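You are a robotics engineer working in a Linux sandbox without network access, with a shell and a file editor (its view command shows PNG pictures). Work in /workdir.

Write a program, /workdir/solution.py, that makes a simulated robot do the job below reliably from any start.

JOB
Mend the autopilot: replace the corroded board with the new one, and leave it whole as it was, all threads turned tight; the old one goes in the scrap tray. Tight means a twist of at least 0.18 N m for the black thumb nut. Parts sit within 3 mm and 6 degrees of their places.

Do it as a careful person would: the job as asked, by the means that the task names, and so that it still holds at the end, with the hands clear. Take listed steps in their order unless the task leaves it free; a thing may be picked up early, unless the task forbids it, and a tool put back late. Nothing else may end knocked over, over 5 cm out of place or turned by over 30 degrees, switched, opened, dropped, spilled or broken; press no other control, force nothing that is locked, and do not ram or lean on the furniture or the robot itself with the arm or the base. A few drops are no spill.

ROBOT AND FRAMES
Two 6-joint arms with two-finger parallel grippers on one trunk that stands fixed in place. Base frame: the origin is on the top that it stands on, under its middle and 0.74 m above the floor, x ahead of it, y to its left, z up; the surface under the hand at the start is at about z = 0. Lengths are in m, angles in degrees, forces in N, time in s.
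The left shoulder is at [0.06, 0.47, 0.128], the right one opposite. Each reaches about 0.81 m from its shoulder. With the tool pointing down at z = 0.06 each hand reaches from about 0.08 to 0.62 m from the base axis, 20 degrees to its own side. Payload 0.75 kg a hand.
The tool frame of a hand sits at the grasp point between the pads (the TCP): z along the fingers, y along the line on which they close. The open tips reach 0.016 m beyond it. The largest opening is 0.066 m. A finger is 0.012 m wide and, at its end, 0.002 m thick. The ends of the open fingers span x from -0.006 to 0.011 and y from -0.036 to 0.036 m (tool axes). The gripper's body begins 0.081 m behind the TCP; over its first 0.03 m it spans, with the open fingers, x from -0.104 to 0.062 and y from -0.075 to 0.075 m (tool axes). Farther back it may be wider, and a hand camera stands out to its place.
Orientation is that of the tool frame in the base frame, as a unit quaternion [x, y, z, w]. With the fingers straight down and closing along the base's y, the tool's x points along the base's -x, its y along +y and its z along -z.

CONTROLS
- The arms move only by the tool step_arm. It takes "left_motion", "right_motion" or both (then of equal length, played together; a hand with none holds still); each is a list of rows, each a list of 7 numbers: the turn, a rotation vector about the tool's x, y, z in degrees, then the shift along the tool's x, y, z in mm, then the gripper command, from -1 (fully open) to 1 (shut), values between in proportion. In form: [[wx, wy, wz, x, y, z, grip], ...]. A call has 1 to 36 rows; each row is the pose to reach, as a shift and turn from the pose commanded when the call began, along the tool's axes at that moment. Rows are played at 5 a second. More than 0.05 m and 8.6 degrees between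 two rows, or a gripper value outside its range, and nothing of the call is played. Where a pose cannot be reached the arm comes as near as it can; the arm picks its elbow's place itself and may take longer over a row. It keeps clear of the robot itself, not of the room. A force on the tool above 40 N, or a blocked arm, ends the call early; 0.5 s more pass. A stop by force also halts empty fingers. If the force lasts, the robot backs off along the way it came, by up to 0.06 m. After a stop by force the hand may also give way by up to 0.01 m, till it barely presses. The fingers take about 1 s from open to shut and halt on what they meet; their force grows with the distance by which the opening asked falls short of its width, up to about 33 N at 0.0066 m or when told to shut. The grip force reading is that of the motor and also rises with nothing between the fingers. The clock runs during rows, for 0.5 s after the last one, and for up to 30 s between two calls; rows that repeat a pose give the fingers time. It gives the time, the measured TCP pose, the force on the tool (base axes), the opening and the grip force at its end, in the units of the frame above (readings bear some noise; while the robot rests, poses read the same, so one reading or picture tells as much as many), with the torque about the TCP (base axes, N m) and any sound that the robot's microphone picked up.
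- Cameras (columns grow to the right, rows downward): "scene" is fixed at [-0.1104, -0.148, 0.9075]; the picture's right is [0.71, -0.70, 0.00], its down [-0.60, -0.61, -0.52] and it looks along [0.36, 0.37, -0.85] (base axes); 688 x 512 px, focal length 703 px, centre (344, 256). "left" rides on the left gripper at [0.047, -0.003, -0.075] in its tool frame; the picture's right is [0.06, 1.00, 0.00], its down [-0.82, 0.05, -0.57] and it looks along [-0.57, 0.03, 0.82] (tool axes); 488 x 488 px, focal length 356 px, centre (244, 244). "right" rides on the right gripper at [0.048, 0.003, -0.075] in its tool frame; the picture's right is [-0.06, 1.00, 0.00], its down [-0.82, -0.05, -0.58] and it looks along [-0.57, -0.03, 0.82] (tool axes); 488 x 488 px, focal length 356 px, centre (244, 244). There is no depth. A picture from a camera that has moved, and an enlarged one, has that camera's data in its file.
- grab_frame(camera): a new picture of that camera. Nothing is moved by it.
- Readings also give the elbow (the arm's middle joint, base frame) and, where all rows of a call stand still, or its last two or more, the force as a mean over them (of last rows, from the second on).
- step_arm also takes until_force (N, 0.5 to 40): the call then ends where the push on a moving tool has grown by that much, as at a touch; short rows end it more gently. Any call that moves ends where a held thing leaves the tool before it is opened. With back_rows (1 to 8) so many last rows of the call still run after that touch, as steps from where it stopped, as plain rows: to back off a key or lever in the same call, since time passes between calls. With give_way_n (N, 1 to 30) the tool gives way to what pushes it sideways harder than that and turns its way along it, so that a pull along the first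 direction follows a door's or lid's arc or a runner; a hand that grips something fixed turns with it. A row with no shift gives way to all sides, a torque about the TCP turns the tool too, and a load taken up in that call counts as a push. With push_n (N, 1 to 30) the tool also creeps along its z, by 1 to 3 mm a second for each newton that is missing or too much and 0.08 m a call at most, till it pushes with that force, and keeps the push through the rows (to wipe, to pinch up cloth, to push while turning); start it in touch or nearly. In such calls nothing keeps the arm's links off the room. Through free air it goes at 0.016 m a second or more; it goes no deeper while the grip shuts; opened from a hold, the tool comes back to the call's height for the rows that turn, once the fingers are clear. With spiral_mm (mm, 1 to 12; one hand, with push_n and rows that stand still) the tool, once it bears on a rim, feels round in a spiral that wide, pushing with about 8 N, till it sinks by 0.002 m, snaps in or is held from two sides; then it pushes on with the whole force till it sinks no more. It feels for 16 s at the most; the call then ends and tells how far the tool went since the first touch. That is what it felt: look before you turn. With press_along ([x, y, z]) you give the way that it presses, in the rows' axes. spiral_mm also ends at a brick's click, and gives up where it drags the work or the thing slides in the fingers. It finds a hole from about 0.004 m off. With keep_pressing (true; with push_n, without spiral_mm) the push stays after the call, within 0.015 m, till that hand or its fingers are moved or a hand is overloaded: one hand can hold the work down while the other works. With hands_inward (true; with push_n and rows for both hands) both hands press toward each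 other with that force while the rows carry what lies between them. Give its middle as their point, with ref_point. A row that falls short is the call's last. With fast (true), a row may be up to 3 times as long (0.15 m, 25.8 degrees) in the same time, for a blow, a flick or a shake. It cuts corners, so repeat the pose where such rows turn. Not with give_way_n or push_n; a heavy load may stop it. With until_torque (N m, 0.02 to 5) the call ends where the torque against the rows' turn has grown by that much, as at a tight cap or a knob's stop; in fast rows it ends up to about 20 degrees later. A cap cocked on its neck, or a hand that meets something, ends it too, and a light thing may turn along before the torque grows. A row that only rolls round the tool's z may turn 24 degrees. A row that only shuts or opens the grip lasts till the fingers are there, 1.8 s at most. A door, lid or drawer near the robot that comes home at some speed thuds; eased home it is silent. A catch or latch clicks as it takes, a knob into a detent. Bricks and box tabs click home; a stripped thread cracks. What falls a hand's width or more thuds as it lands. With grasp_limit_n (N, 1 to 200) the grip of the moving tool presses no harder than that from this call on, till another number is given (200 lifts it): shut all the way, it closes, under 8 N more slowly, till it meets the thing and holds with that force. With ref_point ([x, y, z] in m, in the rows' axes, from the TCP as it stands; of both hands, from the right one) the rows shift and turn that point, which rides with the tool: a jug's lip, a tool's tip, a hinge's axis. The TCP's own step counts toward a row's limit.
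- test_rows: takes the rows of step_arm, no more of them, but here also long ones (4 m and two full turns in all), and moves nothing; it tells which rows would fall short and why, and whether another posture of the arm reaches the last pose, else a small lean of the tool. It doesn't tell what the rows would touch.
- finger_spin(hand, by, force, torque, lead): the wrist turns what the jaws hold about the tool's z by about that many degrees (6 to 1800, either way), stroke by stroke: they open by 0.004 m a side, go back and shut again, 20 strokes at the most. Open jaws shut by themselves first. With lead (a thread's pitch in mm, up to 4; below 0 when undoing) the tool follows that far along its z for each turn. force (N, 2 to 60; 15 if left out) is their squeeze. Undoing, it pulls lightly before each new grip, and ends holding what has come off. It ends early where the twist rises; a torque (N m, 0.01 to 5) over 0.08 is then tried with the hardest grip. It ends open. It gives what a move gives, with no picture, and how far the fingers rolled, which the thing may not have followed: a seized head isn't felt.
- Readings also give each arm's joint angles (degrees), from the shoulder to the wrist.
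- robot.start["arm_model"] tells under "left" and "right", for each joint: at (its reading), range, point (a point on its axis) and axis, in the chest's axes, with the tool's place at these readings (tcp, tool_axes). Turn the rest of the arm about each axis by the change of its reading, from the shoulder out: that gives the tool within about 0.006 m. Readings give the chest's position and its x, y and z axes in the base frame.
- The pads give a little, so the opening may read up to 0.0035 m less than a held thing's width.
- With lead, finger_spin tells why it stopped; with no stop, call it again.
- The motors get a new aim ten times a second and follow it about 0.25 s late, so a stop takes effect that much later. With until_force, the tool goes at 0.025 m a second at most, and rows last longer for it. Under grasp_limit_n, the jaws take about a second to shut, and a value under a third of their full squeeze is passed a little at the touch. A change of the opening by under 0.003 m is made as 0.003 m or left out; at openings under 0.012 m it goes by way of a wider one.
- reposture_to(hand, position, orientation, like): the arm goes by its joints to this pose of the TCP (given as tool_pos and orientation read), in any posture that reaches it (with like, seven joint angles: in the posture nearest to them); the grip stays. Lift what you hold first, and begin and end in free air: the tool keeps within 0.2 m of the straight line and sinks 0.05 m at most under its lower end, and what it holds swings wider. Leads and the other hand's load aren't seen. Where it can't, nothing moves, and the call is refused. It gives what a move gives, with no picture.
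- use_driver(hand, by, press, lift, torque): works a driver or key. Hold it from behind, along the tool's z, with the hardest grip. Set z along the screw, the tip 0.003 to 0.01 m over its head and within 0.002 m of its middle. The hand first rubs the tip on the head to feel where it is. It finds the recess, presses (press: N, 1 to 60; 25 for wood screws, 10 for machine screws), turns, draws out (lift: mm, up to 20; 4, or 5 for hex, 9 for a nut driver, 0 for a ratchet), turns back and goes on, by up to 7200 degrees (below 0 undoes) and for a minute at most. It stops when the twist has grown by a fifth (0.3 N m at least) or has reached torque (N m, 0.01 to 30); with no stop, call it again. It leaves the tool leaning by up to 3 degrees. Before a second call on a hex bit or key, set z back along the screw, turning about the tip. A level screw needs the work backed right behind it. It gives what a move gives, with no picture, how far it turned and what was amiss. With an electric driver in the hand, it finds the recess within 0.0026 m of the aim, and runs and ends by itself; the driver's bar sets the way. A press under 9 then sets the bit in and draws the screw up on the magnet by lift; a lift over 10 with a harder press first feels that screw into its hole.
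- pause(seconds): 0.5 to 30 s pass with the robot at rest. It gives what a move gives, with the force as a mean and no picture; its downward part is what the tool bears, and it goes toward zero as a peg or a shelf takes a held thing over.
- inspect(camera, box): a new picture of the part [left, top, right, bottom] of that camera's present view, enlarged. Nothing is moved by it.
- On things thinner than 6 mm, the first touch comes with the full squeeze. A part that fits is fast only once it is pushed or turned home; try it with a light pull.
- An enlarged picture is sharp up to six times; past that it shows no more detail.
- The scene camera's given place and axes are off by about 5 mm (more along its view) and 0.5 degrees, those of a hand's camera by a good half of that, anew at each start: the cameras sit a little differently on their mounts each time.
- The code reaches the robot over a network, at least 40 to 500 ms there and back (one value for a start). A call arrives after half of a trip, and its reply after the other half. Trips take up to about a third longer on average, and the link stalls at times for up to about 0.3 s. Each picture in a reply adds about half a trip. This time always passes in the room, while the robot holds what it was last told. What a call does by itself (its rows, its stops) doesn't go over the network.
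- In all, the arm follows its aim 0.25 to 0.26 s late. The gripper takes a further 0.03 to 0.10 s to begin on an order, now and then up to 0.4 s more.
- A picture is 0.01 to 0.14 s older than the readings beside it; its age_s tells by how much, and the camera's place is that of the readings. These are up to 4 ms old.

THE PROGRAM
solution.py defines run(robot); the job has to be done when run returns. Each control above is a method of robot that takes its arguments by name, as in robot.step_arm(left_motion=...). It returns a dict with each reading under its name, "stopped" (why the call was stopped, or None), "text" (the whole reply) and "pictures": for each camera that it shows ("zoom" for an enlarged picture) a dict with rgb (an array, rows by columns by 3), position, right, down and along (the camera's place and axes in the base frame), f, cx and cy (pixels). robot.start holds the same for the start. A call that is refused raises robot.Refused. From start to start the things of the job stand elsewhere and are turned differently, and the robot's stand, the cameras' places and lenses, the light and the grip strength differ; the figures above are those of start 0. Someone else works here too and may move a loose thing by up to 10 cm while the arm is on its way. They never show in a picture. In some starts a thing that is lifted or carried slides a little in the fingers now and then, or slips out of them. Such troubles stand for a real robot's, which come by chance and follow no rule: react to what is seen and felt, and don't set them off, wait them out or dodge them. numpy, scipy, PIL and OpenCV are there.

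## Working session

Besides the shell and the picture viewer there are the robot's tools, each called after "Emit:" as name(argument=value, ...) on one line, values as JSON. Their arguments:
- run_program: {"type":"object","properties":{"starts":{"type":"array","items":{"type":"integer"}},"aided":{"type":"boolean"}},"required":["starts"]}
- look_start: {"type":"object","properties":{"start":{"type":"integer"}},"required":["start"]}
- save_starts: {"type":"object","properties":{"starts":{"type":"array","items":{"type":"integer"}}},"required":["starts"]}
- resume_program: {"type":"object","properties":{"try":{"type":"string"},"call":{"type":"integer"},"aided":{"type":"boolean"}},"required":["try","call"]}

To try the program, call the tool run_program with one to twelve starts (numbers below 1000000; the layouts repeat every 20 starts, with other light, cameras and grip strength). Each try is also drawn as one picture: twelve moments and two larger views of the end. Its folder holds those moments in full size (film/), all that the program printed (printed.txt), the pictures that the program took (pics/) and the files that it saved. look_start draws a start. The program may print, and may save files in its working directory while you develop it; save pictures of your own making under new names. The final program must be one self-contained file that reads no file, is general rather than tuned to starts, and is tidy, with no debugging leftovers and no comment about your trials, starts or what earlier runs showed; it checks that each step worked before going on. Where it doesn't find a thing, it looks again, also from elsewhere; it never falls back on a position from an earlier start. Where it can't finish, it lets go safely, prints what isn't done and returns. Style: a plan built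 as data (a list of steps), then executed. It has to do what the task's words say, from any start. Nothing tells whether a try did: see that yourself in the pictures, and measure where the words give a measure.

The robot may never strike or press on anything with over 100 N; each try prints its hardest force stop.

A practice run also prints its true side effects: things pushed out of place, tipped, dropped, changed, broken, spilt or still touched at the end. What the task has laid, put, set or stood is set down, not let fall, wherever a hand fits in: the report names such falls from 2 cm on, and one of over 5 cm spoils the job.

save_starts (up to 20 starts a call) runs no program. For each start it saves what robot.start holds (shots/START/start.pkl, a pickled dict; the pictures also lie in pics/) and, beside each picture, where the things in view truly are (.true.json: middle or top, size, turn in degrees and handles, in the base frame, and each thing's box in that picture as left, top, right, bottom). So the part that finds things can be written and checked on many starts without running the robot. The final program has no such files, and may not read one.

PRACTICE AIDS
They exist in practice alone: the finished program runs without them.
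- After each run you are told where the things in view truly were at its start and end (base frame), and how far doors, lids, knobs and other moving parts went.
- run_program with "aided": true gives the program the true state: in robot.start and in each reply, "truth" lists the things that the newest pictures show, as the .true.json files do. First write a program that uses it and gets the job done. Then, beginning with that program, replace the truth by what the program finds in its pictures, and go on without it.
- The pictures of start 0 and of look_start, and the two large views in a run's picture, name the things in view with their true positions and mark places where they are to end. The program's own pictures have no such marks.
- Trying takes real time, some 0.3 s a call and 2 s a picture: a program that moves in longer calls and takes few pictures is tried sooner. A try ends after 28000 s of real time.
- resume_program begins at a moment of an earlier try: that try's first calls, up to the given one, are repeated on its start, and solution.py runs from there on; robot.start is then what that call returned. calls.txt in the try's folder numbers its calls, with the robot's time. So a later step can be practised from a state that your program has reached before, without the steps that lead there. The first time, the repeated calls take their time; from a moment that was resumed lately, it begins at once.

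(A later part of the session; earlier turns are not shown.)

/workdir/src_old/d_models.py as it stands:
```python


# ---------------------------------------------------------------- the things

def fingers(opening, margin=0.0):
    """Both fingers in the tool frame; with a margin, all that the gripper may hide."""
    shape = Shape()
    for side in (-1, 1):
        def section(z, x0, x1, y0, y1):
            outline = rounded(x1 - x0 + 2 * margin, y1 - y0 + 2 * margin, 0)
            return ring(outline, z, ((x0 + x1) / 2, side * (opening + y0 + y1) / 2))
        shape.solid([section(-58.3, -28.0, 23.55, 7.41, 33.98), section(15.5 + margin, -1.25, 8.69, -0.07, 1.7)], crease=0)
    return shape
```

```bash
cd /workdir && cat src/a_geom.py src/b_shapes.py src/c_view.py
```

```text
"""Mends the autopilot: opens it, swaps the corroded board for the new one and closes it tight.

Lengths are in mm and angles in degrees. Poses are 4 x 4 matrices, often stacks of them.
The job itself is the list PLAN at the end of the file.
"""

from functools import cached_property

import cv2
import numpy as np
from scipy.spatial.transform import Rotation


class Stuck(Exception):
    """A step can't be finished."""


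class Mishap(Exception):
    """A try at a step has gone wrong; the step may be tried again."""


# ---------------------------------------------------------------- geometry

UP = np.array([0.0, 0.0, 1.0])
inv = np.linalg.inv
norm = np.linalg.norm


def unit(v):
    return np.asarray(v, float) / norm(v, axis=-1, keepdims=True)


def vector(*parts):
    return np.stack(np.broadcast_arrays(*parts), axis=-1).astype(float)


def grid(*axes):
    return vector(*np.meshgrid(*axes, indexing="ij")).reshape(-1, len(axes))


def spin(turns):
    """Rotation matrices from rotation vectors."""
    turns = np.array(turns, float)
    return Rotation.from_rotvec(turns.reshape(-1, 3), degrees=True).as_matrix().reshape(turns.shape + (3,))


def pose(place=(0, 0, 0), axes=np.eye(3)):
    T = np.zeros(np.broadcast_shapes(np.shape(place)[:-1], axes.shape[:-2]) + (4, 4))
    T[..., :3, :3], T[..., :3, 3], T[..., 3, 3] = axes, place, 1
    return T


def shift(x=0.0, y=0.0, z=0.0):
    return pose(vector(x, y, z))


def turn(x=0.0, y=0.0, z=0.0):
    return pose(axes=spin(vector(x, y, z)))


def upright(columns):
    """The rotation matrix nearest to these three rounded axes."""
    return Rotation.from_matrix(np.transpose(columns)).as_matrix()


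def rotvec(T):
    turns = Rotation.from_matrix(T[..., :3, :3].reshape(-1, 3, 3)).as_rotvec(degrees=True)
    return turns.reshape(T.shape[:-2] + (3,))


def apply(T, points):
    place = T[..., :3, 3] if np.ndim(points) == 1 else T[..., None, :3, 3]
    return np.asarray(points, float) @ np.swapaxes(T[..., :3, :3], -1, -2) + place


def gap(A, B):
    """The shift and the turn, in base axes, that take pose A to pose B."""
    return np.concatenate([B[..., :3, 3] - A[..., :3, 3], rotvec(B @ inv(A))], axis=-1)


def nudge(T, d):
    """Pose T shifted by d[:3] and turned about its own origin by d[3:], in base axes."""
    return pose(T[..., :3, 3] + d[..., :3], spin(d[..., 3:]) @ T[..., :3, :3])


def near(A, B, distance, angle=180.0):
    d = gap(A, B)
    return norm(d[:3]) < distance and norm(d[3:]) < angle


def yaw_of(T):
    return np.degrees(np.arctan2(T[1, 0] - T[0, 1], T[0, 0] + T[1, 1]))


def flatten(T):
    """The pose nearest to T that stands upright on the table."""
    return shift(*T[:2, 3]) @ turn(z=yaw_of(T))


def lever(arm):
    """How a small shift and turn of one point shows at another, that far from it."""
    L = np.eye(6)
    L[:3, 3:] = np.radians(np.cross(np.eye(3), arm)).T
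    return L


def doubt(place, angle, about=(0, 0, 0)):
    """A pose's covariance, from spreads of place and of angle about a point that far from its origin."""
    L = lever(-np.asarray(about, float))
    return L @ np.diag(np.r_[np.broadcast_to(place, 3), np.broadcast_to(angle, 3)] ** 2.0) @ L.T


def sliding(distance, angle):
    """The covariance of a thing that may have slid and turned on the table."""
    return doubt((distance, distance, 0.05), (0.05, 0.05, angle))


DOWN = turn(y=180)


# ---------------------------------------------------------------- shapes

def rounded(width, length, radius, steps=3):
    """The corners of a rectangle with rounded corners, counter-clockwise."""
    if radius <= 0:
        return np.array([[1, 1], [-1, 1], [-1, -1], [1, -1]]) * [width / 2, length / 2]
    corners = []
    for k, centre in enumerate(rounded(width - 2 * radius, length - 2 * radius, 0)):
        a = (k + np.linspace(0, 1, steps + 1)) * np.pi / 2
        corners.append(centre + radius * np.c_[np.cos(a), np.sin(a)])
    return np.vstack(corners)


def circle(radius, steps=24):
    a = np.arange(steps) * 2 * np.pi / steps
    return radius * np.c_[np.cos(a), np.sin(a)]


def ring(outline, z, at=(0, 0)):
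    return np.c_[np.add(outline, at), np.full(len(outline), float(z))]


def box(low, high, T=np.eye(4)):
    """A box as the pose of its middle and its half sizes."""
    return T @ pose(np.add(low, high) / 2), np.subtract(high, low) / 2


def distances(points, boxes):
    """How far each point lies outside the nearest box; negative inside."""
    least = np.full(points.shape[:-1], np.inf)
    for T, half in boxes:
        beyond = np.abs((points - T[:3, 3]) @ T[:3, :3]) - half
        least = np.minimum(least, norm(np.maximum(beyond, 0), axis=-1) + np.minimum(beyond.max(axis=-1), 0))
    return least


class Shape:
    """Convex solids, the edges that they show in a picture, and probes: points of a known colour."""

    def __init__(self):
        self.solids, self.boxes, self.probes = [], [], {}
        self.edges = np.zeros((0, 4, 3))
        self.weights = np.zeros((0, 2))

    def _add_edges(self, start, end, first, second, crease, outline):
        rows = np.stack(np.broadcast_arrays(start, end, first, second), axis=1)
        self.edges = np.concatenate([self.edges, rows])
        self.weights = np.concatenate([self.weights, vector(crease, outline, np.zeros(len(rows)))[:, :2]])

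    def solid(self, rings, crease=0.3, outline=1.0):
        """A stack of rings; crease and outline weigh its inner edges and its silhouette."""
        rings = np.array(rings, float)
        after = np.roll(rings, -1, axis=1)
        sides = unit(np.cross(after[:-1] - rings[:-1], rings[1:] - rings[:-1]))
        faces = [-UP, *sides, UP]
        for k in range(len(rings)):
            sharp = np.sum(faces[k] * faces[k + 1], axis=-1) < 0.8
            self._add_edges(rings[k], after[k], faces[k], faces[k + 1], crease * sharp, outline)
        for k, side in enumerate(sides):
            before = np.roll(side, 1, axis=0)
            sharp = np.sum(side * before, axis=-1) < 0.5
            self._add_edges(rings[k], rings[k + 1], side, before, crease * sharp, outline)
        normals, corners = np.vstack([-UP, UP, *sides]), rings.reshape(-1, 3)
        self.solids.append((normals, (corners @ normals.T).max(axis=0)))
        self.boxes.append(box(corners.min(axis=0), corners.max(axis=0)))
        return self

    def block(self, width, length, low, high, radius=0.0, bevel=0.0, at=(0, 0), **weights):
        rings = [ring(rounded(width, length, radius), z, at) for z in (low, high - bevel)]
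        if bevel:
            inner = rounded(width - 2 * bevel, length - 2 * bevel, max(radius - bevel, 0.1 * radius))
            rings.append(ring(inner, high, at))
        return self.solid(rings, **weights)

    def rod(self, radius, low, high, bevel=0.0, at=(0, 0), **weights):
        rings = [ring(circle(radius), z, at) for z in (low, high - bevel)]
        if bevel:
            rings.append(ring(circle(radius - bevel), high, at))
        return self.solid(rings, **weights)

    def mark(self, points, normal=UP, weight=1.0):
        """A closed line on a face: the border of a label, the rim of a hole."""
        points = np.array(points, float)
        self._add_edges(points, np.roll(points, -1, axis=0), normal, normal, weight, 0.0)
        return self

    def probe(self, colour, points):
        self.probes[colour] = np.array(points, float)
        return self

    def join(self, other, T):
        """Adds the solids and edges of another shape that stands at T."""
        edges = other.edges @ T[:3, :3].T
        edges[:, :2] += T[:3, 3]
        self.edges, self.weights = np.concatenate([self.edges, edges]), np.concatenate([self.weights, other.weights])
        for normals, reach in other.solids:
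            turned = normals @ T[:3, :3].T
            self.solids.append((turned, reach + turned @ T[:3, 3]))
        self.boxes += [(T @ middle, half) for middle, half in other.boxes]
        return self

    @cached_property
    def frame(self):
        """Points along the edges of its boxes."""
        points = []
        for middle, half in self.boxes:
            marks = grid(*(np.linspace(-1, 1, int(h // 18) + 2) for h in half))
            points.append(apply(middle, marks[np.sum(np.abs(marks) == 1, axis=1) > 1] * half))
        return np.vstack(points)

    def hidden(self, eye, points):
        """Which points the solids hide from the eye; all in the shape's own frame."""
        out = np.zeros(len(points), bool)
        rays = points - eye
        ways = unit(rays)
        for (normals, reach), (middle, half) in zip(self.solids, self.boxes):
            toward = middle[:3, 3] - eye
            close = np.flatnonzero(~out & (toward @ toward - (ways @ toward) ** 2 < half @ half))
            if len(close):
                slope = rays[close] @ normals.T
                t = (reach - 0.2 - normals @ eye) / np.where(slope == 0, 1e-12, slope)
                enter = np.where(slope < 0, t, 0.0).max(axis=1)
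                leave = np.where(slope >= 0, t, 1.0).min(axis=1)
                out[close] = enter < np.minimum(leave, 1.0)
        return out


# ---------------------------------------------------------------- pictures

# Each colour's hue, how far that may be off, and its least and greatest depth.
HUES = {"red": (-3, 20, 0.6, 9.0), "pink": (15, 18, 0.22, 0.6),
        "blue": (131, 20, 0.15, 0.8), "green": (-142, 30, 0.2, 9.0)}
TABLE = grid(np.arange(-40, 520, 10), np.arange(-560, 561, 10), [0])


class View:
    """A picture with its lens, its camera's pose and the colour that the table has in this camera."""

    def __init__(self, picture, white=None):
        self.tone = np.asarray(picture["rgb"], np.float32)
        self.size = np.array(self.tone.shape[1::-1])
        self.f = float(picture["f"])
        self.centre = np.array([picture["cx"], picture["cy"]], float) - 0.5
        axes = upright([picture["right"], picture["down"], picture["along"]])
        self.pose = pose(np.array(picture["position"]) * 1000, axes)
        self.blockers, self.maps, self.free = [], {}, np.ones(self.size[::-1] + 2, bool)
        self.logs = np.log(cv2.GaussianBlur(self.tone, (0, 0), 1.0) + 6)
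        if white is None:
            u, v = self.project(TABLE[self.sees(TABLE)]).astype(int).T
            light = self.logs[v, u].sum(axis=1)
            white = np.median(self.logs[v, u][light >= np.percentile(light, 40)], axis=0)
        self.white = white

    def project(self, points):
        local = (points - self.pose[:3, 3]) @ self.pose[:3, :3]
        return local[..., :2] / np.maximum(local[..., 2:], 1.0) * self.f + self.centre

    def sees(self, points, scene=(), border=3):
        """Which points lie in the picture, hidden neither by the fingers nor by the scene."""
        pixels, eye = self.project(points), self.pose[:3, 3]
        ok = np.all((pixels > border) & (pixels < self.size - 1 - border), axis=1)
        ok &= (points - eye) @ self.pose[:3, 2] > 10
        for shape, T in [*[(s, self.pose @ L) for s, L in self.blockers], *scene]:
            back = inv(T)
            ok[ok] = ~shape.hidden(apply(back, eye), apply(back, points[ok]))
        return ok

    def mask(self, scene):
        """From now on, colours count only where neither the fingers nor the things of the scene are."""
        coarse = grid(*(np.linspace(4, n - 5, 96) for n in self.size))
        rays = np.c_[(coarse - self.centre) / self.f, np.ones(len(coarse))] @ self.pose[:3, :3].T
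        free = self.sees(self.pose[:3, 3] + rays * self.pose[2, 3] / np.maximum(-rays[:, 2:], 0.1), scene)
        self.free = np.pad(cv2.resize(free.reshape(96, 96).T.astype(np.float32), tuple(map(int, self.size))) > 0.9, 1)

    @cached_property
    def colours(self):
        """Each pixel's hue, depth of colour, lightness and warmth, all against the table."""
        red, green, blue = cv2.split((self.logs - self.white).astype(np.float32))
        hue, depth = np.degrees(np.arctan2(blue - green, red - green)), np.hypot(red - green, blue - green)
        light = (red + green + blue) / 3
        u, v = self.project(TABLE[self.sees(TABLE)]).astype(int).T
        grey = light[v, u][(depth[v, u] < 0.1) & (light[v, u] > -0.5)]
        return hue, depth, light - (np.median(grey) if len(grey) > 20 else 0.0), red - blue

    def evidence(self, colour, points):
        """Per point: 1 where it shows the colour, -1 where it shows bare table, 0 where it may be hidden."""
        if colour not in self.maps:
            hue, depth, light, warmth = self.colours
            cream = (np.minimum(light, 0.25) + 3 * warmth > 0.33) & (light > -0.15) & (depth < 0.2)
            bare = (depth < 0.12) & (light > -0.45) & ~cream
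            if colour in HUES:
                middle, width, least, most = HUES[colour]
                match = (np.abs(hue - middle) < width) & (depth > least) & (depth < most)
            else:
                black = (light < -0.6) & (depth < 0.16)
                match = {"black": black, "ink": light < -0.15, "cream": cream, "grey": bare}[colour]
            self.maps[colour] = np.pad(np.where(match, 1, -1 * bare), 1).astype(np.int8)
        u, v = np.moveaxis(np.clip(self.project(points) + 1.5, 0, self.size + 1).astype(np.int32), -1, 0)
        return self.maps[colour][v, u] * self.free[v, u]

    def agreement(self, shape, T):
        """How well the colours in view bear out that the shape stands at T, from -1 to 1."""
        marks = [self.evidence(colour, points[self.sees(points)])
                 for colour, points in ((colour, apply(T, points)) for colour, points in shape.probes.items())]
        return min((float(m.mean()) for m in marks if len(m)), default=0.0)

    def contour(self, shape, T, scene=(), spacing=5.0):
        """The visible edges as points and directions in the shape's frame, with weights."""
        eye = apply(inv(T), self.pose[:3, 3])
        start, end, first, second = shape.edges.transpose(1, 0, 2)
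        toward = unit(eye - (start + end) / 2)
        a, b = np.sum(first * toward, axis=1), np.sum(second * toward, axis=1)
        weight = np.where(a * b < 0, shape.weights[:, 1], shape.weights[:, 0] * (np.minimum(a, b) > 0.1))
        pixels = norm(self.project(apply(T, end)) - self.project(apply(T, start)), axis=1)
        total = np.r_[0, np.cumsum(np.minimum(pixels, 1500) * (weight > 0))]
        marks = np.arange(spacing / 2, total[-1], spacing)
        edge = np.searchsorted(total, marks) - 1
        ways = (end - start)[edge]
        points = start[edge] + ways * ((marks - total[edge]) / (total[edge + 1] - total[edge]))[:, None]
        ok = self.sees(apply(T, points), [(shape, T), *scene])
        return points[ok], ways[ok], weight[edge[ok]]

    def normals(self, T, points, ways):
        along = self.project(apply(T, points + 1e-3 * ways)) - self.project(apply(T, points))
        return np.c_[-along[:, 1], along[:, 0]] / (norm(along, axis=1, keepdims=True) + 1e-12)

    def steps(self, pixels, normals, reach):
        """Along each normal: the offsets of the colour steps within reach, and their strengths."""
        offsets = np.arange(-reach - 3, reach + 3.01, 0.5)
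        along = np.c_[normals[:, 1], -normals[:, 0]]
        profile = 0
        for side in (-2, -1, 0, 1, 2):
            taps = ((pixels + side * along)[:, None] + offsets[:, None] * normals[:, None]).astype(np.float32)
            profile = profile + cv2.remap(self.tone, taps[..., 0], taps[..., 1], cv2.INTER_LINEAR,
                                          borderMode=cv2.BORDER_REPLICATE) / 5
        kernel = np.arange(-5, 6) * np.exp(-np.arange(-5, 6) ** 2 / 6.0)
        kernel = (kernel / kernel[kernel > 0].sum()).astype(np.float32)
        slope = norm(cv2.filter2D(profile, -1, kernel[None]), axis=2)[:, 5:-5]
        low, mid, high = slope[:, :-2], slope[:, 1:-1], slope[:, 2:]
        peak = (mid > low) & (mid >= high)
        fine = 0.25 * (low - high) / np.minimum(low - 2 * mid + high, -1e-9)
        return offsets[6:-6] + fine * peak, mid * peak / (profile[:, 6:-6].mean(axis=2) + 24)

    @cached_property
    def edge_maps(self):
        """For twelve directions, how clearly a colour step runs across each pixel."""
        tone = cv2.GaussianBlur(np.log(self.tone + 24), (0, 0), 1.0)
        gx, gy = (cv2.Sobel(tone, -1, dx, 1 - dx, scale=0.35) for dx in (1, 0))
        xx, xy, yy = (cv2.GaussianBlur((a * b).sum(axis=2), (0, 0), 1.0) for a, b in ((gx, gx), (gx, gy), (gy, gy)))
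        maps = []
        for angle in np.arange(12) * np.pi / 12:
            c, s = float(np.cos(angle)), float(np.sin(angle))
            across = np.maximum(xx * c * c + 2 * xy * c * s + yy * s * s, 0)
            clear = np.sqrt(across) - 1.5 * np.sqrt(np.maximum(xx + yy - across, 0))
            maps.append(cv2.GaussianBlur(np.clip(clear / 0.15, 0, 1), (0, 0), 1.5))
        return maps


class Fit:
    """A shape's pose as found in a picture.

    support is the share of its edges that were seen, count is their number, and balance is
    that share among the edges that run across the level direction in which it is lowest.
    """

    def __init__(self, T, support=0.0, balance=0.0, count=0, information=np.zeros((6, 6))):
        self.pose, self.support, self.balance, self.count, self.information = T, support, balance, count, information

    @property
    def quality(self):
        return (self.support + self.balance) / 2


def flow(view, T, points):
    """The points' pixels, and how these move with the six numbers of a nudge."""
    world = apply(T, points)
    local = apply(inv(view.pose), world)
    lens = np.zeros((len(points), 2, 3))
    lens[:, 0, 0] = lens[:, 1, 1] = 1
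    lens[:, :, 2] = -local[:, :2] / local[:, 2:]
    lens = lens * (view.f / local[:, 2])[:, None, None] @ view.pose[:3, :3].T
    return view.project(world), np.dstack([lens, np.radians(np.cross((world - T[:3, 3])[:, None], lens))])


def refine(view, shape, start, prior, covariance, scene, reaches=(7, 4, 2.5)):
    """Pulls the shape's edges onto the nearest colour steps in the view."""
    T, belief = start, inv(covariance)
    for reach in reaches:
        points, ways, weight = view.contour(shape, T, scene, spacing=4.0)
        if len(points) < 12:
            return Fit(start)
        normals = view.normals(T, points, ways)
        pixels, jacobian = flow(view, T, points)
        slope = np.einsum("ni,nij->nj", normals, jacobian)
        offset, strength = view.steps(pixels, normals, reach)
        best = np.argsort(-strength, axis=1)[:, :3]
        offset, strength = np.take_along_axis(offset, best, 1), np.take_along_axis(strength, best, 1)
        clear = np.clip((strength - 0.04) / 0.14, 0, 1)
        drift, d, rows = gap(prior, T), np.zeros(6), np.arange(len(weight))
        for width in reach * np.array([0.7, 0.5, 0.4, 0.3, 0.25, 0.25]):
            miss = offset - (slope @ d)[:, None]
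            trust = clear * (strength / (strength.max(axis=1, keepdims=True) + 1e-9)) / (1 + (miss / width) ** 2) ** 2
            pick = trust.argmax(axis=1)
            w = weight * trust[rows, pick] / max(1.0, width) ** 2
            information = (slope * w[:, None]).T @ slope
            d = np.linalg.solve(information + belief, (slope * w[:, None]).T @ offset[rows, pick] - belief @ drift)
        T = nudge(T, d)
    seen = (clear * np.exp(-(miss / 1.2) ** 2)).max(axis=1)
    angles = np.radians(np.arange(0, 180, 10))
    across = weight[:, None] * (unit(slope[:, :2] + 1e-9) @ [np.cos(angles), np.sin(angles)]) ** 2
    balance = ((seen @ across + 1) / (across.sum(axis=0) + 3)).min()
    return Fit(T, float(weight @ seen / weight.sum()), float(balance), float(weight @ seen), information)


def guesses(view, shape, prior, covariance, scene, keep=3):
    """The poses within the prior's spread at which the shape's edges meet most colour steps."""
    points, tangents, weight = view.contour(shape, prior, scene, spacing=7.0)
    if len(points) < 10:
        return []
    root = np.linalg.cholesky(covariance)
    _, jacobian = flow(view, prior, points)
    mean = jacobian.mean(axis=0) @ root
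    radius = int(np.clip(2.5 * norm(mean, 2), 4, 70))
    _, size, ways = np.linalg.svd((jacobian @ root - mean).reshape(-1, 6) / np.sqrt(len(points)), full_matrices=False)
    counts = np.minimum((2.2 * size[:3] / 3.0 + 0.5).astype(int), (7, 3, 2))
    marks = [np.arange(-n, n + 1) * 2.2 / (n + 0.5) for n in counts]
    maps = [np.pad(m, 3 * radius) for m in view.edge_maps]
    found = []
    for steps in grid(*marks):
        d = steps @ ways[:3]
        d -= np.linalg.pinv(mean, rcond=0.05) @ mean @ d
        T = nudge(prior, root @ d)
        normals = view.normals(T, points, tangents)
        pixels = np.clip(np.round(view.project(apply(T, points))).astype(int), -2 * radius, view.size + 2 * radius - 1)
        bins = np.round(np.arctan2(normals[:, 1], normals[:, 0]) / np.pi * 12).astype(int) % 12
        score = np.zeros((2 * radius + 1,) * 2, np.float32)
        for (u, v), k, w in zip(pixels + 2 * radius, bins, weight):
            score += np.float32(w) * maps[k][v:v + len(score), u:u + len(score)]
        v, u = np.unravel_index(score.argmax(), score.shape)
        found.append((score.max(), T, np.array([u, v]) - radius))
    poses = []
    for _, T, slide in sorted(found, key=lambda item: -item[0])[:keep]:
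        goal = view.project(apply(T, points)) + slide
        for _ in range(3):
            pixels, jacobian = flow(view, T, points)
            A = jacobian.reshape(-1, 6) / np.sqrt(len(points))
            b = (goal - pixels).ravel() / np.sqrt(len(points))
            T = nudge(T, np.linalg.solve(A.T @ A + inv(covariance), A.T @ b - inv(covariance) @ gap(prior, T)))
        poses.append(T)
    return poses


def locate(view, shape, prior, covariance, scene=()):
    """The best fit of the shape's edges near the prior."""
    starts = [prior, *guesses(view, shape, prior, covariance, scene)]
    fits = [refine(view, shape, T, prior, covariance, scene) for T in starts]
    best = max(fits, key=lambda fit: fit.count * fit.quality ** 2)
    return refine(view, shape, best.pose, prior, covariance, scene, reaches=(4, 2.5, 2))


def scan(view, shape, starts, places, keep=3):
    """Of all starts shifted to all places, the distinct poses at which the probes meet their colours best."""
    score = np.zeros((len(starts), len(places)))
    for colour, points in shape.probes.items():
        for k, probes in enumerate(apply(starts, points)):
            score[k] += view.evidence(colour, places[:, None] + probes).mean(axis=1) / len(shape.probes)
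    found = []
    while len(found) < keep and score.size and score.max() > 0.3:
        k, n = np.unravel_index(score.argmax(), score.shape)
        alike = np.outer(norm(gap(starts[k], starts)[:, 3:], axis=1) < 25, norm(places - places[n], axis=1) < 25)
        middle = np.nonzero(alike & (score > score.max() - 0.03))
        k = middle[0][len(middle[0]) // 2]
        found.append(pose(places[middle[1]].mean(axis=0)) @ starts[k])
        score[alike] = -1
    return found
```

```bash
cd /workdir && cat src/d_models.py src/e_chain.py
```

```text
# ---------------------------------------------------------------- the things' shapes

STUDS = (76, -76)
SLOTS = (0, 42, -42)
TRAY_FLOOR = 4.0
ON_STAND = shift(z=5)


def fingers_shape(opening, margin=0.0):
    """Both fingers in the tool frame; with a margin, all that the gripper may hide."""
    shape = Shape()
    for side in (-1, 1):
        def section(z, x0, x1, y0, y1):
            outline = rounded(x1 - x0 + 2 * margin, y1 - y0 + 2 * margin, 0)
            return ring(outline, z, ((x0 + x1) / 2, side * (opening + y0 + y1) / 2))
        root, tip = section(-58.3, -28.0, 23.55, 7.41, 33.98), section(15.5 + margin, -1.25, 8.69, -0.07, 1.7)
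        shape.solid([root, tip], crease=0)
    return shape


def autopilot_shape():
    """The fixed part; its probes are those of the closed autopilot."""
    shape = Shape().block(79.3, 235.4, 0, 4.2, 6, crease=0, outline=0.5)
    shape.block(100, 194.4, 0, 16, 10.6, 0.8, outline=0.5).block(10, 107.4, 0, 14.7, at=(-55, 0), crease=0.5)
    shape.block(86, 180, 16, 35.8, 6.2, 3, outline=0.5).mark(ring(rounded(77.5, 171.5, 2.5), 35.8))
    for at in grid([-27, 27], [-108, 108]):
        shape.mark(ring(circle(3.9, 12), 4.6, at), weight=0.5)
    for y in STUDS:
        shape.rod(6.1, 35.8, 86.7, at=(0, y), outline=0.5).rod(3, 86.7, 113, 1, at=(0, y))
    shape.probe("blue", cover_shape().probes["blue"] + (0, 0, 16))
    return shape.probe("green", grid([-56], range(-48, 49, 12), [7]))


def cover_shape():
    shape = Shape().block(94, 188, 0, 88, 10, 2).block(12.7, 70, 88, 108, 1.7, 0.5, outline=0.5)
    shape.mark([(-47.4, -65.2, 23.8), (-47.4, 65.2, 23.8), (-47.4, 65.2, 68.3), (-47.4, -65.2, 68.3)], (-1, 0, 0), 1.5)
    for y in STUDS:
        shape.mark(ring(circle(4, 12), 88, (0, y)))
    top, corners = grid([-39, 0, 39], [-84, -42, 0, 42, 84], [82]), grid([-39, 39], [-84, 84], [8, 45])
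    return shape.probe("blue", np.r_[top, corners])


def bar_shape():
    shape = Shape().block(16.15, 170, 0, 12, 2.9, 0.6)
    for y in STUDS:
        shape.mark(ring(circle(5.3, 12), 12, (0, y)))
    shape.probe("grey", np.r_[grid([-26, 26], [-70, 0, 70], [6]), grid([0], [-104, 104], [6])])
    return shape.probe("cream", grid([0], np.linspace(-66, 66, 13), [6]))


def nut_shape():
    shape = Shape().rod(9.5, 0, 3.5, outline=0.5).rod(13.3, 3.5, 16, crease=0.5).mark(ring(circle(3.3), 16))
    return shape.probe("black", ring(circle(8, 8), 10)).probe("grey", ring(circle(26, 10), 10))


def board_shape():
    """The plug points down; the lettering on the handle reads toward +x."""
    shape = Shape().block(64, 12, 54.7, 66, 0.8, 0.6).block(64, 1.65, 12.1, 54.7, crease=0, outline=0.5)
    plug = [(28.2, 4.1), (-28.2, 4.1), (-24.05, -4.1), (24.05, -4.1)]
    shape.solid([ring(plug, 0), ring(plug, 12.1)], crease=0, outline=0.3)
    return shape.probe("green", np.r_[grid([-28, -24, 24, 28], [0], [57, 62]), grid([-27, 27], [0], [20, 35, 48])])


def stand_shape():
    shape = Shape().block(90.7, 64.6, 0, 14.5, 4.3, 0.7)
    return shape.probe("pink", grid([-38, -19, 0, 19, 38], [-26, -14, 14, 26], [10]))


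def tray_shape():
    shape = Shape().solid([ring(rounded(size, size, size / 2 - 48), z) for size, z in ((118, 0), (126, 5), (130, 35))])
    return shape.probe("red", np.r_[grid(*[[-55, -25, 25, 55]] * 2, [28]), grid([-48, 48], [-48, 48], [6])])


def leaflet_shape():
    """A printed sheet that leans back on its foot; the probes lie on its figures and on blank paper."""
    sheet = Shape().block(420, 305, -2, 0, at=(0, 152.5), crease=1.0)
    for u, v in grid([-151.5, -50.5, 50.5, 151.5], [74, 206]):
        sheet.mark(ring(rounded(101, 132, 0), 0, (u, v)), weight=0.3)
    lean = shift(x=-96.5) @ turn(y=30) @ turn(z=-90) @ turn(x=90)
    ink = [(-170, 205), (-140, 195), (-62, 214), (-38, 202), (54, 213), (-175, 88), (-150, 85), (-125, 62),
           (-15, 126), (25, 95), (50, 85), (76, 64), (122, 76), (150, 66), (180, 56)]
    blank = np.r_[grid([10, 70, 130, 190], [290]), grid([-185, -85, 15, 115], [155]), grid([20, 80, 120, 185], [22]),
                  [(-125, 250), (-150, 255), (45, 250), (75, 125), (125, 105), (180, 105), (-60, 122), (185, 232)]]
    shape = Shape().join(sheet, lean).block(193, 420, 0, 2, crease=0, outline=0)
    return shape.probe("ink", apply(lean, ring(ink, 0))).probe("cream", apply(lean, ring(blank, 0)))


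def fixtures():
    """The table, the trunk and the arms' feet, as boxes."""
    return [box((-900, -900, -200), (900, 900, 0)), box((-45, -45, 0), (45, 45, 90)),
            box((-25, -25, 0), (25, 25, 600), shift(z=70) @ turn(y=-19)),
            *(box((-130, y - 100, 0), (160, y + 100, 100)) for y in (470, -470))]


# ---------------------------------------------------------------- the arms' joints

JOINTS = [0, 1, 3, 4, 5, 6]


def read_pose(reply, hand):
    axes = Rotation.from_quat(reply[hand + "_orientation"]).as_matrix()
    return pose(np.array(reply[hand + "_tool_pos"]) * 1000, axes)


class Chain:
    """The kinematics of one arm, which stands straight up when all joints read zero."""

    LOW = np.array([-150, -95, 24, -130, 12, -171])
    HIGH = np.array([150, 66, 170, 130, 123, 171])
    COMFORT = np.array([20, 10, 35, 60, 20, 80])

    def __init__(self, start, hand):
        model = start["arm_model"][hand]
        chest = pose(np.array(start["chest position"]) * 1000, upright(start["chest axes"]))
        self.points = apply(chest, np.array(model["point"])[JOINTS] * 1000)
        self.axes = unit(np.array(model["axis"])[JOINTS] @ chest[:3, :3].T)
        self.tool = chest @ pose(np.array(model["tcp"]) * 1000, upright(model["tool_axes"]))
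        self.tool, self.points, self.axes = self.frames(-np.array(model["at"])[JOINTS])
        self.sense = np.sign(self.axes[0, 2])
        self.shoulder, self.wrist = self.points[1], apply(inv(self.tool), self.points[4])

    def frames(self, q):
        """The tool's pose, and each joint's point and axis."""
        T, points, axes = np.eye(4), [], []
        for point, axis, R in zip(self.points, self.axes, np.moveaxis(spin(self.axes * q[..., None]), -3, 0)):
            T = T @ pose(point - R @ point, R)
            points.append(apply(T, point))
            axes.append(T[..., :3, :3] @ axis)
        return T @ self.tool, np.stack(points, axis=-2), np.stack(axes, axis=-2)

    def forward(self, q):
        return self.frames(q)[0]

    def _solve(self, goal):
        x, y, z = np.moveaxis(apply(goal, self.wrist) - self.shoulder, -1, 0)
        upper = self.points[2] - self.shoulder
        a, b, crook = norm(upper), norm(self.points[4] - self.points[2]), np.arctan2(upper[0], upper[2])
        bend = np.arccos(np.clip((x * x + y * y + z * z - a * a - b * b) / (2 * a * b), -1, 1))
        heading = np.degrees(np.arctan2(y, x))
        lean = np.degrees(np.arctan2(np.hypot(x, y), z) - np.arctan2(b * np.sin(bend), a + b * np.cos(bend)) - crook)
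        elbow = np.degrees(bend + crook)
        R = turn(y=-lean - elbow) @ turn(z=-heading) @ goal
        wrist = np.degrees([np.arctan2(R[..., 1, 2], R[..., 0, 2]), np.arccos(np.clip(R[..., 2, 2], -1, 1)),
                            np.arctan2(R[..., 2, 1], -R[..., 2, 0])])
        return vector(heading, lean, elbow, *wrist) * (self.sense, 1, 1, self.sense, 1, self.sense)

    def solve(self, goal):
        """The joint angles that reach the goal, elbow up; out of reach, the arm is left straight."""
        return self._solve(goal @ inv(self.forward(self._solve(goal))) @ goal)

    def strain(self, q):
        """How near a posture is to the joints' limits; infinite beyond them."""
        spare = np.minimum(q - self.LOW, self.HIGH - q) / self.COMFORT
        return np.where(spare < 0, np.inf, np.maximum(1 - spare, 0) ** 2).sum(axis=-1)

    def within_reach(self, T, reach=575.0):
        """The pose drawn in toward the shoulder, on its level, till the wrist is no farther than that."""
        out = apply(T, self.wrist) - self.shoulder
        most = np.sqrt(np.maximum(np.square(reach) - out[..., 2] ** 2, 150.0 ** 2))
        return pose(out * (1, 1, 0) * np.minimum(most / norm(out[..., :2], axis=-1) - 1, 0)[..., None]) @ T

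    def mechanics(self, q):
        """The tool's pose, its Jacobian, and the joints' torques (N m) from the arm's weight and from 1 kg held."""
        T, points, axes = self.frames(q)
        tip = T[..., :3, 3]

        def weight(place, links):
            return 9.81e-3 * np.sum(np.cross(points - place[..., None, :], UP) * axes, axis=-1) * (np.arange(6) < links)

        own = (0.9 * weight((points[..., 1, :] + 3 * points[..., 2, :]) / 4, 2) + 0.7 * weight(points[..., 3, :], 3)
               + 0.4 * weight(points[..., 4, :], 4) + 0.8 * weight(apply(T, (0, 0, -110)), 6))
        columns = np.concatenate([np.radians(np.cross(axes, tip[..., None, :] - points)), axes], axis=-1)
        return T, np.swapaxes(columns, -1, -2), own, weight(tip, 6)


class Skew:
    """How an arm's true tool pose lies from its reading: a Gaussian process, fed by pictures."""

    def __init__(self, chain):
        self.chain = chain
        self.places, self.values, self.noises = [], [], []
        self.gram = self.solver = np.zeros((0, 0))
        self.postures, self.bumps, self.trend = np.zeros((0, 6)), np.zeros((0, 6)), np.zeros(21)

    def _place(self, q, payload):
        """The posture, its Jacobian, and the effects of joint offsets, the stand, the hand and the load."""
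        T, J, _, held = self.chain.mechanics(q)
        stand, hand = np.zeros(J.shape[:-1] + (3,)), np.zeros(J.shape)
        stand[..., 0, 0], stand[..., 1, 1], stand[..., 5, 2] = 12.0, 12.0, 1.0
        stand[..., :3, 2] = np.radians(np.cross(UP, T[..., :3, 3] - (300, 0, 0)))
        hand[..., :3, :3], hand[..., 3:, 3:] = T[..., :3, :3] * (0.3, 0.3, 0.8), T[..., :3, :3] * 0.3
        load = J * (payload * held * (0, 0.2, 0.2, 0.5, 0.5, 0))[..., None, :]
        return q, J, np.concatenate([2.0 * J, stand, hand, load], axis=-1)

    @staticmethod
    def _likeness(apart):
        own, shared = np.exp(-(apart / 50) ** 2), np.exp(-np.sum((apart / 25) ** 2, axis=-1, keepdims=True))
        return 0.5 ** 2 * own + 0.2 ** 2 * shared

    def _kernel(self, a, b):
        return (a[1] * self._likeness(a[0] - b[0])) @ b[1].T + a[2] @ b[2].T

    def _cross(self, place):
        return np.hstack([np.zeros((6, 0))] + [self._kernel(place, other) for other in self.places])

    def mean(self, q, payload):
        _, J, effects = self._place(q, payload)
        offsets = np.sum(self._likeness(q[..., None, :] - self.postures) * self.bumps, axis=-2)
        return (J @ offsets[..., None])[..., 0] + effects @ self.trend

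    def covariance(self, q, payload):
        place = self._place(q, payload)
        cross = self._cross(place)
        return self._kernel(place, place) - cross @ self.solver @ cross.T

    def learn(self, q, payload, value, noise):
        """Adds a sighting; the newest counts most."""
        place = self._place(q, payload)
        cross = self._cross(place)
        self.gram = np.block([[self.gram, cross.T], [cross, self._kernel(place, place)]])
        for store, item in ((self.places, place), (self.values, value), (self.noises, noise)):
            store.append(item)
        total = self.gram.copy()
        for k, (other, own) in enumerate(zip(self.places, self.noises)):
            newest = np.array_equal(other[0], q)
            total[6 * k:6 * k + 6, 6 * k:6 * k + 6] += own + (doubt(0.1, 0.04) if newest else doubt(0.5, 0.2))
        self.solver = inv(total)
        weights = (self.solver @ np.concatenate(self.values)).reshape(-1, 6)
        self.postures = np.array([other[0] for other in self.places])
        self.bumps = np.array([w @ other[1] for w, other in zip(weights, self.places)])
        self.trend = sum(w @ other[2] for w, other in zip(weights, self.places))
```

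```bash
cd /workdir && cat src/f_arm.py
```

```text
# ---------------------------------------------------------------- an arm

WIDE_OPEN = 66.0
FINGER = np.array([(1, 1.5, 14, 2), (6.5, 1.5, 14, 2), (-1.5, 4, 4, 4), (7, 4, 4, 4),
                   (-5, 8, -12, 6.5), (8, 8, -12, 6.5), (-9, 13.5, -32, 10), (9, 13.5, -32, 10),
                   (-14, 20, -58, 15), (10, 20, -58, 15)])
PALM = np.r_[grid([-42, 0, 42], [-55, 0, 55], [-101], [21]), grid([-82], [0], [-104, -135], [26]),
             [(47, 0, -85, 18), (0, 0, -145, 45), (0, 0, -195, 50)]]


def hand_spheres(opening):
    """Spheres (x, y, z, radius) in the tool frame that cover the hand."""
    finger = FINGER + (0, opening / 2, 0, 0)
    return np.r_[finger, finger * (1, -1, 1, 1), PALM]


def paced(steps):
    """Shares of a way, none longer than one in so many steps, with a soft start and end."""
    count = int(np.ceil(steps)) + 2
    speed = np.minimum(np.minimum(np.arange(count) + 1, count - np.arange(count)), 3)
    return (np.cumsum(speed) / speed.sum())[:, None]


class Arm:
    """One arm, moved in true poses. Its commands allow for the joints' sag and friction.

    A joint comes to rest short of its command by its slack, on the side that it came from.
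    astray is how far the present command lies from the one that this model gives for the present posture.
    """

    SAG = np.array([0.0, 0.12, 0.12, 0.7, 0.7, 0.0])
    GIVE = np.array([0.25, 0.22, 0.33, 0.7, 0.7, 0.7])
    JITTER = np.array([0.07, 0.12, 0.15, 0.12, 0.18, 0.12])

    def __init__(self, robot, hand):
        self.robot, self.hand = robot, hand
        self.chain = Chain(robot.start, hand)
        self.skew = Skew(self.chain)
        self.slack = np.array([0.3, 0.65, 0.5, 0.12, 0.12, 0.3])
        self.side, self.astray = np.zeros(6), np.zeros(6)
        self.unsure = np.array([np.diag([1.0, (0.4 * width) ** 2]) for width in self.slack])
        self.grip, self.load, self.held_width = -1.0, None, 0.0
        self.hold, self.anchor, self.jarred = np.eye(4), np.eye(4), False
        self._read(robot.start)
        view = View(robot.start["pictures"][hand])
        self.white = view.white
        self.mount, self.mount_support = inv(read_pose(robot.start, hand)) @ view.pose, 0.65
        self._measure_mount(view)

    # ---- where it is

    def _read(self, reply):
        rough = np.array(reply[self.hand + "_joint angles"])[JOINTS]
        exact = self.chain.solve(read_pose(reply, self.hand))
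        self.q = exact if np.abs(exact - rough).max() < 3 else rough
        self.opening = reply[self.hand + "_opening"] * 1000
        self.twist = -float(np.array(reply[self.hand + "_torque"]) @ read_pose(reply, self.hand)[:3, 2])
        self.heard = " ".join(line for line in reply["text"].splitlines() if line.startswith("heard"))

    @property
    def payload(self):
        return self.load.mass if self.load else 0.0

    @property
    def pose(self):
        return self.pose_at(self.q)

    @property
    def roll(self):
        """The last joint's angle about the tool's z."""
        return self.q[5] * self.chain.sense

    def pose_at(self, q):
        return nudge(self.chain.forward(q), self.skew.mean(q, self.payload))

    def joints_for(self, goal, rounds=3):
        """The joint readings at which the tool truly stands at the goal."""
        q = self.chain.solve(goal)
        for _ in range(rounds):
            q = self.chain.solve(nudge(goal, -self.skew.mean(q, self.payload)))
        return q

    def reaches(self, goal):
        return bool(np.isfinite(self.chain.strain(self.joints_for(goal))))

    def body(self, tool, q, opening):
        """The centres and radii of spheres that cover the hand and the forearm."""
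        spheres = hand_spheres(opening)
        elbow, wrist = self.chain.frames(q)[1][..., 2:3, :], apply(tool, self.chain.wrist[None])
        forearm = wrist + (elbow - wrist) * np.array([[0.25], [0.5], [0.75]])
        return np.concatenate([apply(tool, spheres[:, :3]), forearm], axis=-2), np.r_[spheres[:, 3], 45, 35, 35]

    def room(self, tool, q, boxes, opening, spare=0.0):
        """The least clearance from the boxes, as a share of that wanted: little at the tips, more farther back."""
        centres, radii = self.body(tool, q, opening)
        back = 16 - apply(inv(tool), centres)[..., 2]
        return ((distances(centres, boxes) - radii) / (spare + np.clip(2 + 0.25 * back, 2, 35))).min(axis=-1)

    # ---- commands

    def _aim(self, q, side):
        """The joint command under which the arm comes to rest at q."""
        _, _, own, held = self.chain.mechanics(q)
        return q - self.SAG * own - self.GIVE * self.payload * held + side * self.slack

    @property
    def command(self):
        return self._aim(self.q, self.side) + self.astray

    def _note(self, command):
        self.astray = command - self._aim(self.q, self.side)

    def _forget(self):
        """After a call that has changed the command in a way of its own."""
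        self.astray = np.zeros(6)
        self.unsure[:, 0, 0] += 1.0

    def _adapt(self, command, moved, travelled):
        """A Kalman step per joint on the offset of the command and on the slack."""
        self._note(command)
        for j, P in enumerate(self.unsure):
            P += np.diag([0.03 ** 2 + (travelled / 120) ** 2, 0.005 ** 2 + (travelled / 4000) ** 2])
            if not moved[j] and self.astray[j] * self.side[j] <= 0:
                self.astray[j] = np.clip(self.astray[j], -2 * self.slack[j], 2 * self.slack[j])
                continue
            row = np.array([1.0, self.side[j]])
            gain = P @ row / (row @ P @ row + self.JITTER[j] ** 2)
            P -= np.outer(gain, row @ P)
            self.slack[j] = np.clip(self.slack[j] + gain[1] * self.astray[j], 0.02, 1.4)
            self.astray[j] *= 1 - gain @ row

    def _step(self, rows, **options):
        """One call of step_arm. Returns why it stopped, if it did."""
        try:
            reply = self.robot.step_arm(**{self.hand + "_motion": np.asarray(rows, float).tolist()}, **options)
        except self.robot.Refused as refusal:
            raise Mishap(f"a move of the {self.hand} arm was refused: {refusal}") from refusal
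        self._read(reply)
        if reply["stopped"]:
            self._forget()
        thing = self.load
        if thing and (self.opening < self.held_width - 4 or "left the tool" in (reply["stopped"] or "")):
            thing.lose(self.pose @ self.hold, slipped=True)
            self.carry(None)
            raise Mishap(f"the {thing.name} slipped out of the fingers")
        return reply["stopped"]

    def _play(self, joints, sides, free=True, **options):
        """Runs through joint angles, each with the sides of the slack to take up; free means in free air."""
        for first in range(0, len(joints), 32):
            part, side = joints[first:first + 32], sides[first:first + 32]
            aims, before = np.vstack([self.command, self._aim(part, side)]), self.q
            d = gap(self.chain.forward(aims[:-1]), self.chain.forward(aims[1:]))
            counts = np.maximum(norm(d[:, :3], axis=1) / 47, norm(d[:, 3:], axis=1) / 8.2).astype(int) + 1
            steps = np.vstack([np.linspace(a, b, n + 1)[1:] for a, b, n in zip(aims, aims[1:], counts)])
            steps = inv(self.chain.forward(aims[0])) @ self.chain.forward(steps)
            stopped = self._step(np.c_[rotvec(steps), steps[:, :3, 3], np.full(len(steps), self.grip)], **options)
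            if stopped:
                self.side = side[norm(part - self.q, axis=1).argmin()]
                if "until_force" not in options:
                    raise Mishap(f"the {self.hand} arm met something in its way")
                return stopped
            self.side = side[-1]
            if free:
                moved = self.q * self.side > (np.vstack([before, part]) * self.side).min(axis=0) + 0.05
                self._adapt(aims[-1], moved, norm(gap(self.chain.forward(before), self.chain.forward(self.q))))
            else:
                self._note(aims[-1])
        return None

    def _follow(self, joints, **options):
        """Runs through joint angles, taking up each joint's slack as it turns round."""
        joints = np.vstack([joints, joints[-1]])
        side, farthest, sides = self.side, self.q, []
        for q, ahead in zip(joints, np.vstack([joints[1:], joints[-1]])):
            turned = ((ahead - farthest) * side <= 0) & (np.abs(ahead - farthest) > 0.12)
            side = np.where(turned, np.sign(ahead - farthest), side)
            farthest = np.where((q - farthest) * side > 0, q, farthest)
            sides.append(side)
        return self._play(joints, np.array(sides), **options)

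    def work(self, rows, **options):
        """Plays rows in the tool's axes, in touch with something."""
        command, before, self.grip = self.command, self.q, rows[-1][6]
        stopped = self._step(rows, **options)
        self.side = np.where(np.abs(self.q - before) > 0.3, np.sign(self.q - before), self.side)
        if not stopped:
            self._note(self.chain.solve(self.chain.forward(command) @ pose(rows[-1][3:6], spin(rows[-1][:3]))))
        return stopped

    # ---- moves

    def _reachable(self, goal):
        q = self.joints_for(goal)
        if q[2] < 18 or abs(q[5]) > 174 or q[4] > 125:
            raise Mishap(f"the {self.hand} arm can't reach that far")
        return q

    def glide(self, goal, pace=12.0, **options):
        """Moves along the straight line."""
        start = self.chain.forward(self.q)
        d = gap(start, self.chain.forward(self._reachable(goal)))
        shares = paced(max(norm(d[:3]) / pace, norm(d[3:]) / 5))
        return self._follow(self.chain.solve(nudge(start, d * shares)), **options)

    def travel(self, goal, boxes):
        """Moves by the joints, rising and drawing in as far as it takes to keep clear of the boxes."""
        end, choices = self._reachable(goal), grid([0, 50, 110, 190], [0, 50, 110, 190], [590, 460])
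        vias = [self.joints_for(self.chain.within_reach(shift(z=choices[:, k]) @ T, choices[:, 2]), 1)
                for k, T in enumerate((self.pose, goal))]
        for k, own in enumerate((self.q, end)):
            vias[k][(choices[:, k] == 0) & (choices[:, 2] > 500)] = own
            vias[k][np.isinf(self.chain.strain(vias[k]))] = own
        routes = np.stack(np.broadcast_arrays(self.q, *vias, end), axis=1)
        q = routes[:, :-1, None] + np.diff(routes, axis=1)[:, :, None] * np.linspace(0, 1, 20)[:, None]
        tools = self.pose_at(q)
        room = self.room(tools, q, boxes, self.opening, spare=20)
        if self.load:
            room = np.minimum(room, distances(apply(tools @ self.hold, self.load.shape.frame), boxes).min(axis=-1) / 30)
        d = gap(tools[:, :, :-1], tools[:, :, 1:])
        steps = np.maximum(norm(d[..., :3], axis=-1) / 30, norm(d[..., 3:], axis=-1) / 6.5)
        cost = np.sum((steps + 0.02) * (1 + 40 * np.maximum(1 - room[..., 1:], 0) ** 2), axis=(1, 2))
        best = np.argmin(cost + 2 * np.sum(steps.sum(axis=2) > 0, axis=1))
        if room[best].min() < min(0, room[best, 0, 0] - 0.1):
            raise Mishap(f"the {self.hand} arm finds no clear way")
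        legs = zip(routes[best], routes[best, 1:], steps[best].max(axis=1) * 19)
        self._follow(np.vstack([a + (b - a) * paced(n) for a, b, n in legs if n > 0] or [end]))

    def settle(self, goal, within):
        """Comes to rest at the goal with every joint's slack taken up for a move down; it asks less with each try."""
        q, onward = self._reachable(goal), self.joints_for(shift(z=-10) @ goal)
        side = np.where(np.abs(onward - q) > 0.12, np.sign(onward - q), np.where(self.side == 0, 1.0, self.side))
        for limit in within * 1.2 ** np.arange(7):
            miss = gap(self.pose, goal)
            if norm(miss[:2]) < limit and abs(miss[2]) < 1 + limit and norm(miss[3:]) < 0.8 * limit:
                return
            back = ((q - self.q) * side < -0.05) | (self.side != side)
            behind = np.where(back, q - 0.4 * side, self.q)
            sides = [np.where(back, -side, side)] * 2 + [side] * 4
            self._play(np.array([behind] * 3 + [(behind + q) / 2, q, q]), np.array(sides))

    def lower(self, goal, depths=(5, 11, 17)):
        """Goes down till something bears the load. Returns how far above the goal it ends."""
        self.jarred = True
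        for depth in depths:
            stopped = self.glide(shift(z=-depth) @ goal, pace=5, free=False, until_force=14)
            height = self.pose[2, 3] - goal[2, 3]
            if stopped or height + depth > 2.5:
                break
        return height

    def press(self, newtons):
        """Bears straight down with about that force where the tool is; with none, no joint presses either way."""
        side, held = self.side, self.chain.mechanics(self.q)[3]
        now = self.q + self.command - self._aim(self.q, 0)
        then = self.q + self.GIVE * held * newtons / 9.81
        self._play(now + (then - now) * np.array([[0.35], [0.7], [1], [1], [1]]), np.zeros((5, 6)), free=False)
        command, self.side = self.command, side
        self._note(command)

    def carry(self, thing, hold=np.eye(4)):
        """Notes what the hand holds from now on, and where."""
        command = self.command
        self.load, self.held_width = thing, self.opening
        self.hold, self.anchor, self.jarred = hold, hold, False
        self._note(command)

    def fingers_to(self, opening):
        if opening == 0 or abs(opening - self.opening) > 2:
            self.work([[0] * 6 + [1 - 2 * opening / WIDE_OPEN]])

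    def roll_to(self, roll, rise=(0, 0, 0), **options):
        """Rolls the tool to that angle of the last joint, and shifts the command by rise, in base axes."""
        by, move = roll - self.roll, self.pose[:3, :3].T @ rise
        count = int(np.ceil(abs(by) / 23.5))
        shares = [*np.linspace(0, 1, count + 1)[1:], 1, 1]
        return self.work([[0, 0, by * share, *(move * share), self.grip] for share in shares], **options)

    # ---- its camera

    def look(self):
        view = View(self.robot.grab_frame(camera=self.hand)["pictures"][self.hand], self.white)
        if self.mount_support < 0.8 and not self.load:
            self._measure_mount(view)
        view.pose = self.pose @ self.mount
        view.blockers = [(fingers_shape(self.opening, 0.8), inv(self.mount))]
        if self.load:
            self._measure_hold(view)
            view.blockers.append((self.load.shape, inv(self.mount) @ self.hold))
        return view

    def _measure_mount(self, view):
        """Finds by the edges of both fingers how the camera sits on the hand."""
        view.pose = self.mount
        for spread in (4.0, 8.0):
            fit = locate(view, fingers_shape(self.opening), np.eye(4), doubt(spread, 0.3, view.pose[:3, 3]))
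            if fit.support > self.mount_support:
                self.mount, self.mount_support = inv(fit.pose) @ view.pose, fit.support

    def _measure_hold(self, view):
        """Finds how the load lies between the pads. It may have slid down; that it has swung needs clear signs."""
        tool, anchor = self.pose, self.anchor
        axes = np.kron(np.eye(2), tool[:3, :3])
        best, margin = Fit(tool @ self.hold, 0.4, 0.3), 0.0
        for slide, swing in ((0.4, 0.25), (2.5, 3.0), (7.0, 10.0)):
            spread = doubt((slide, 0.4, slide), (0.7, swing, 0.7), (0, 0, 10) - anchor[:3, 3])
            fit = locate(view, self.load.shape, tool @ anchor, axes @ spread @ axes.T + doubt((0, 0, 5), 0))
            if fit.quality > best.quality + margin:
                best, self.hold = fit, inv(tool) @ fit.pose
                self.anchor = self.hold if margin else anchor
            if best.quality > (0.58 if margin else 0.7 + self.jarred):
                break
            margin = 0.02 if self.jarred else 0.1
        self.jarred = False

    def blur(self, T):
        """The covariance with which a thing at T seems out of place for want of knowing the tool's true pose."""
        L = lever(T[:3, 3] - self.pose[:3, 3])
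        return L @ (2.0 * self.skew.covariance(self.q, self.payload) + doubt(1.0, 0.4)) @ L.T

    def correct(self, view, fit, T, spread):
        """Learns the tool's true pose from the fit of a thing that stands at T, within that spread."""
        tool = self.pose
        back = inv(lever(T[:3, 3] - tool[:3, 3]))
        noise = back @ (inv(fit.information / 4 + inv(doubt(30, 10))) + spread) @ back.T
        self.skew.learn(self.q, self.payload, gap(self.chain.forward(self.q), T @ inv(fit.pose) @ tool), noise)
        view.pose, fit.pose = self.pose @ self.mount, self.pose @ inv(tool) @ fit.pose
```

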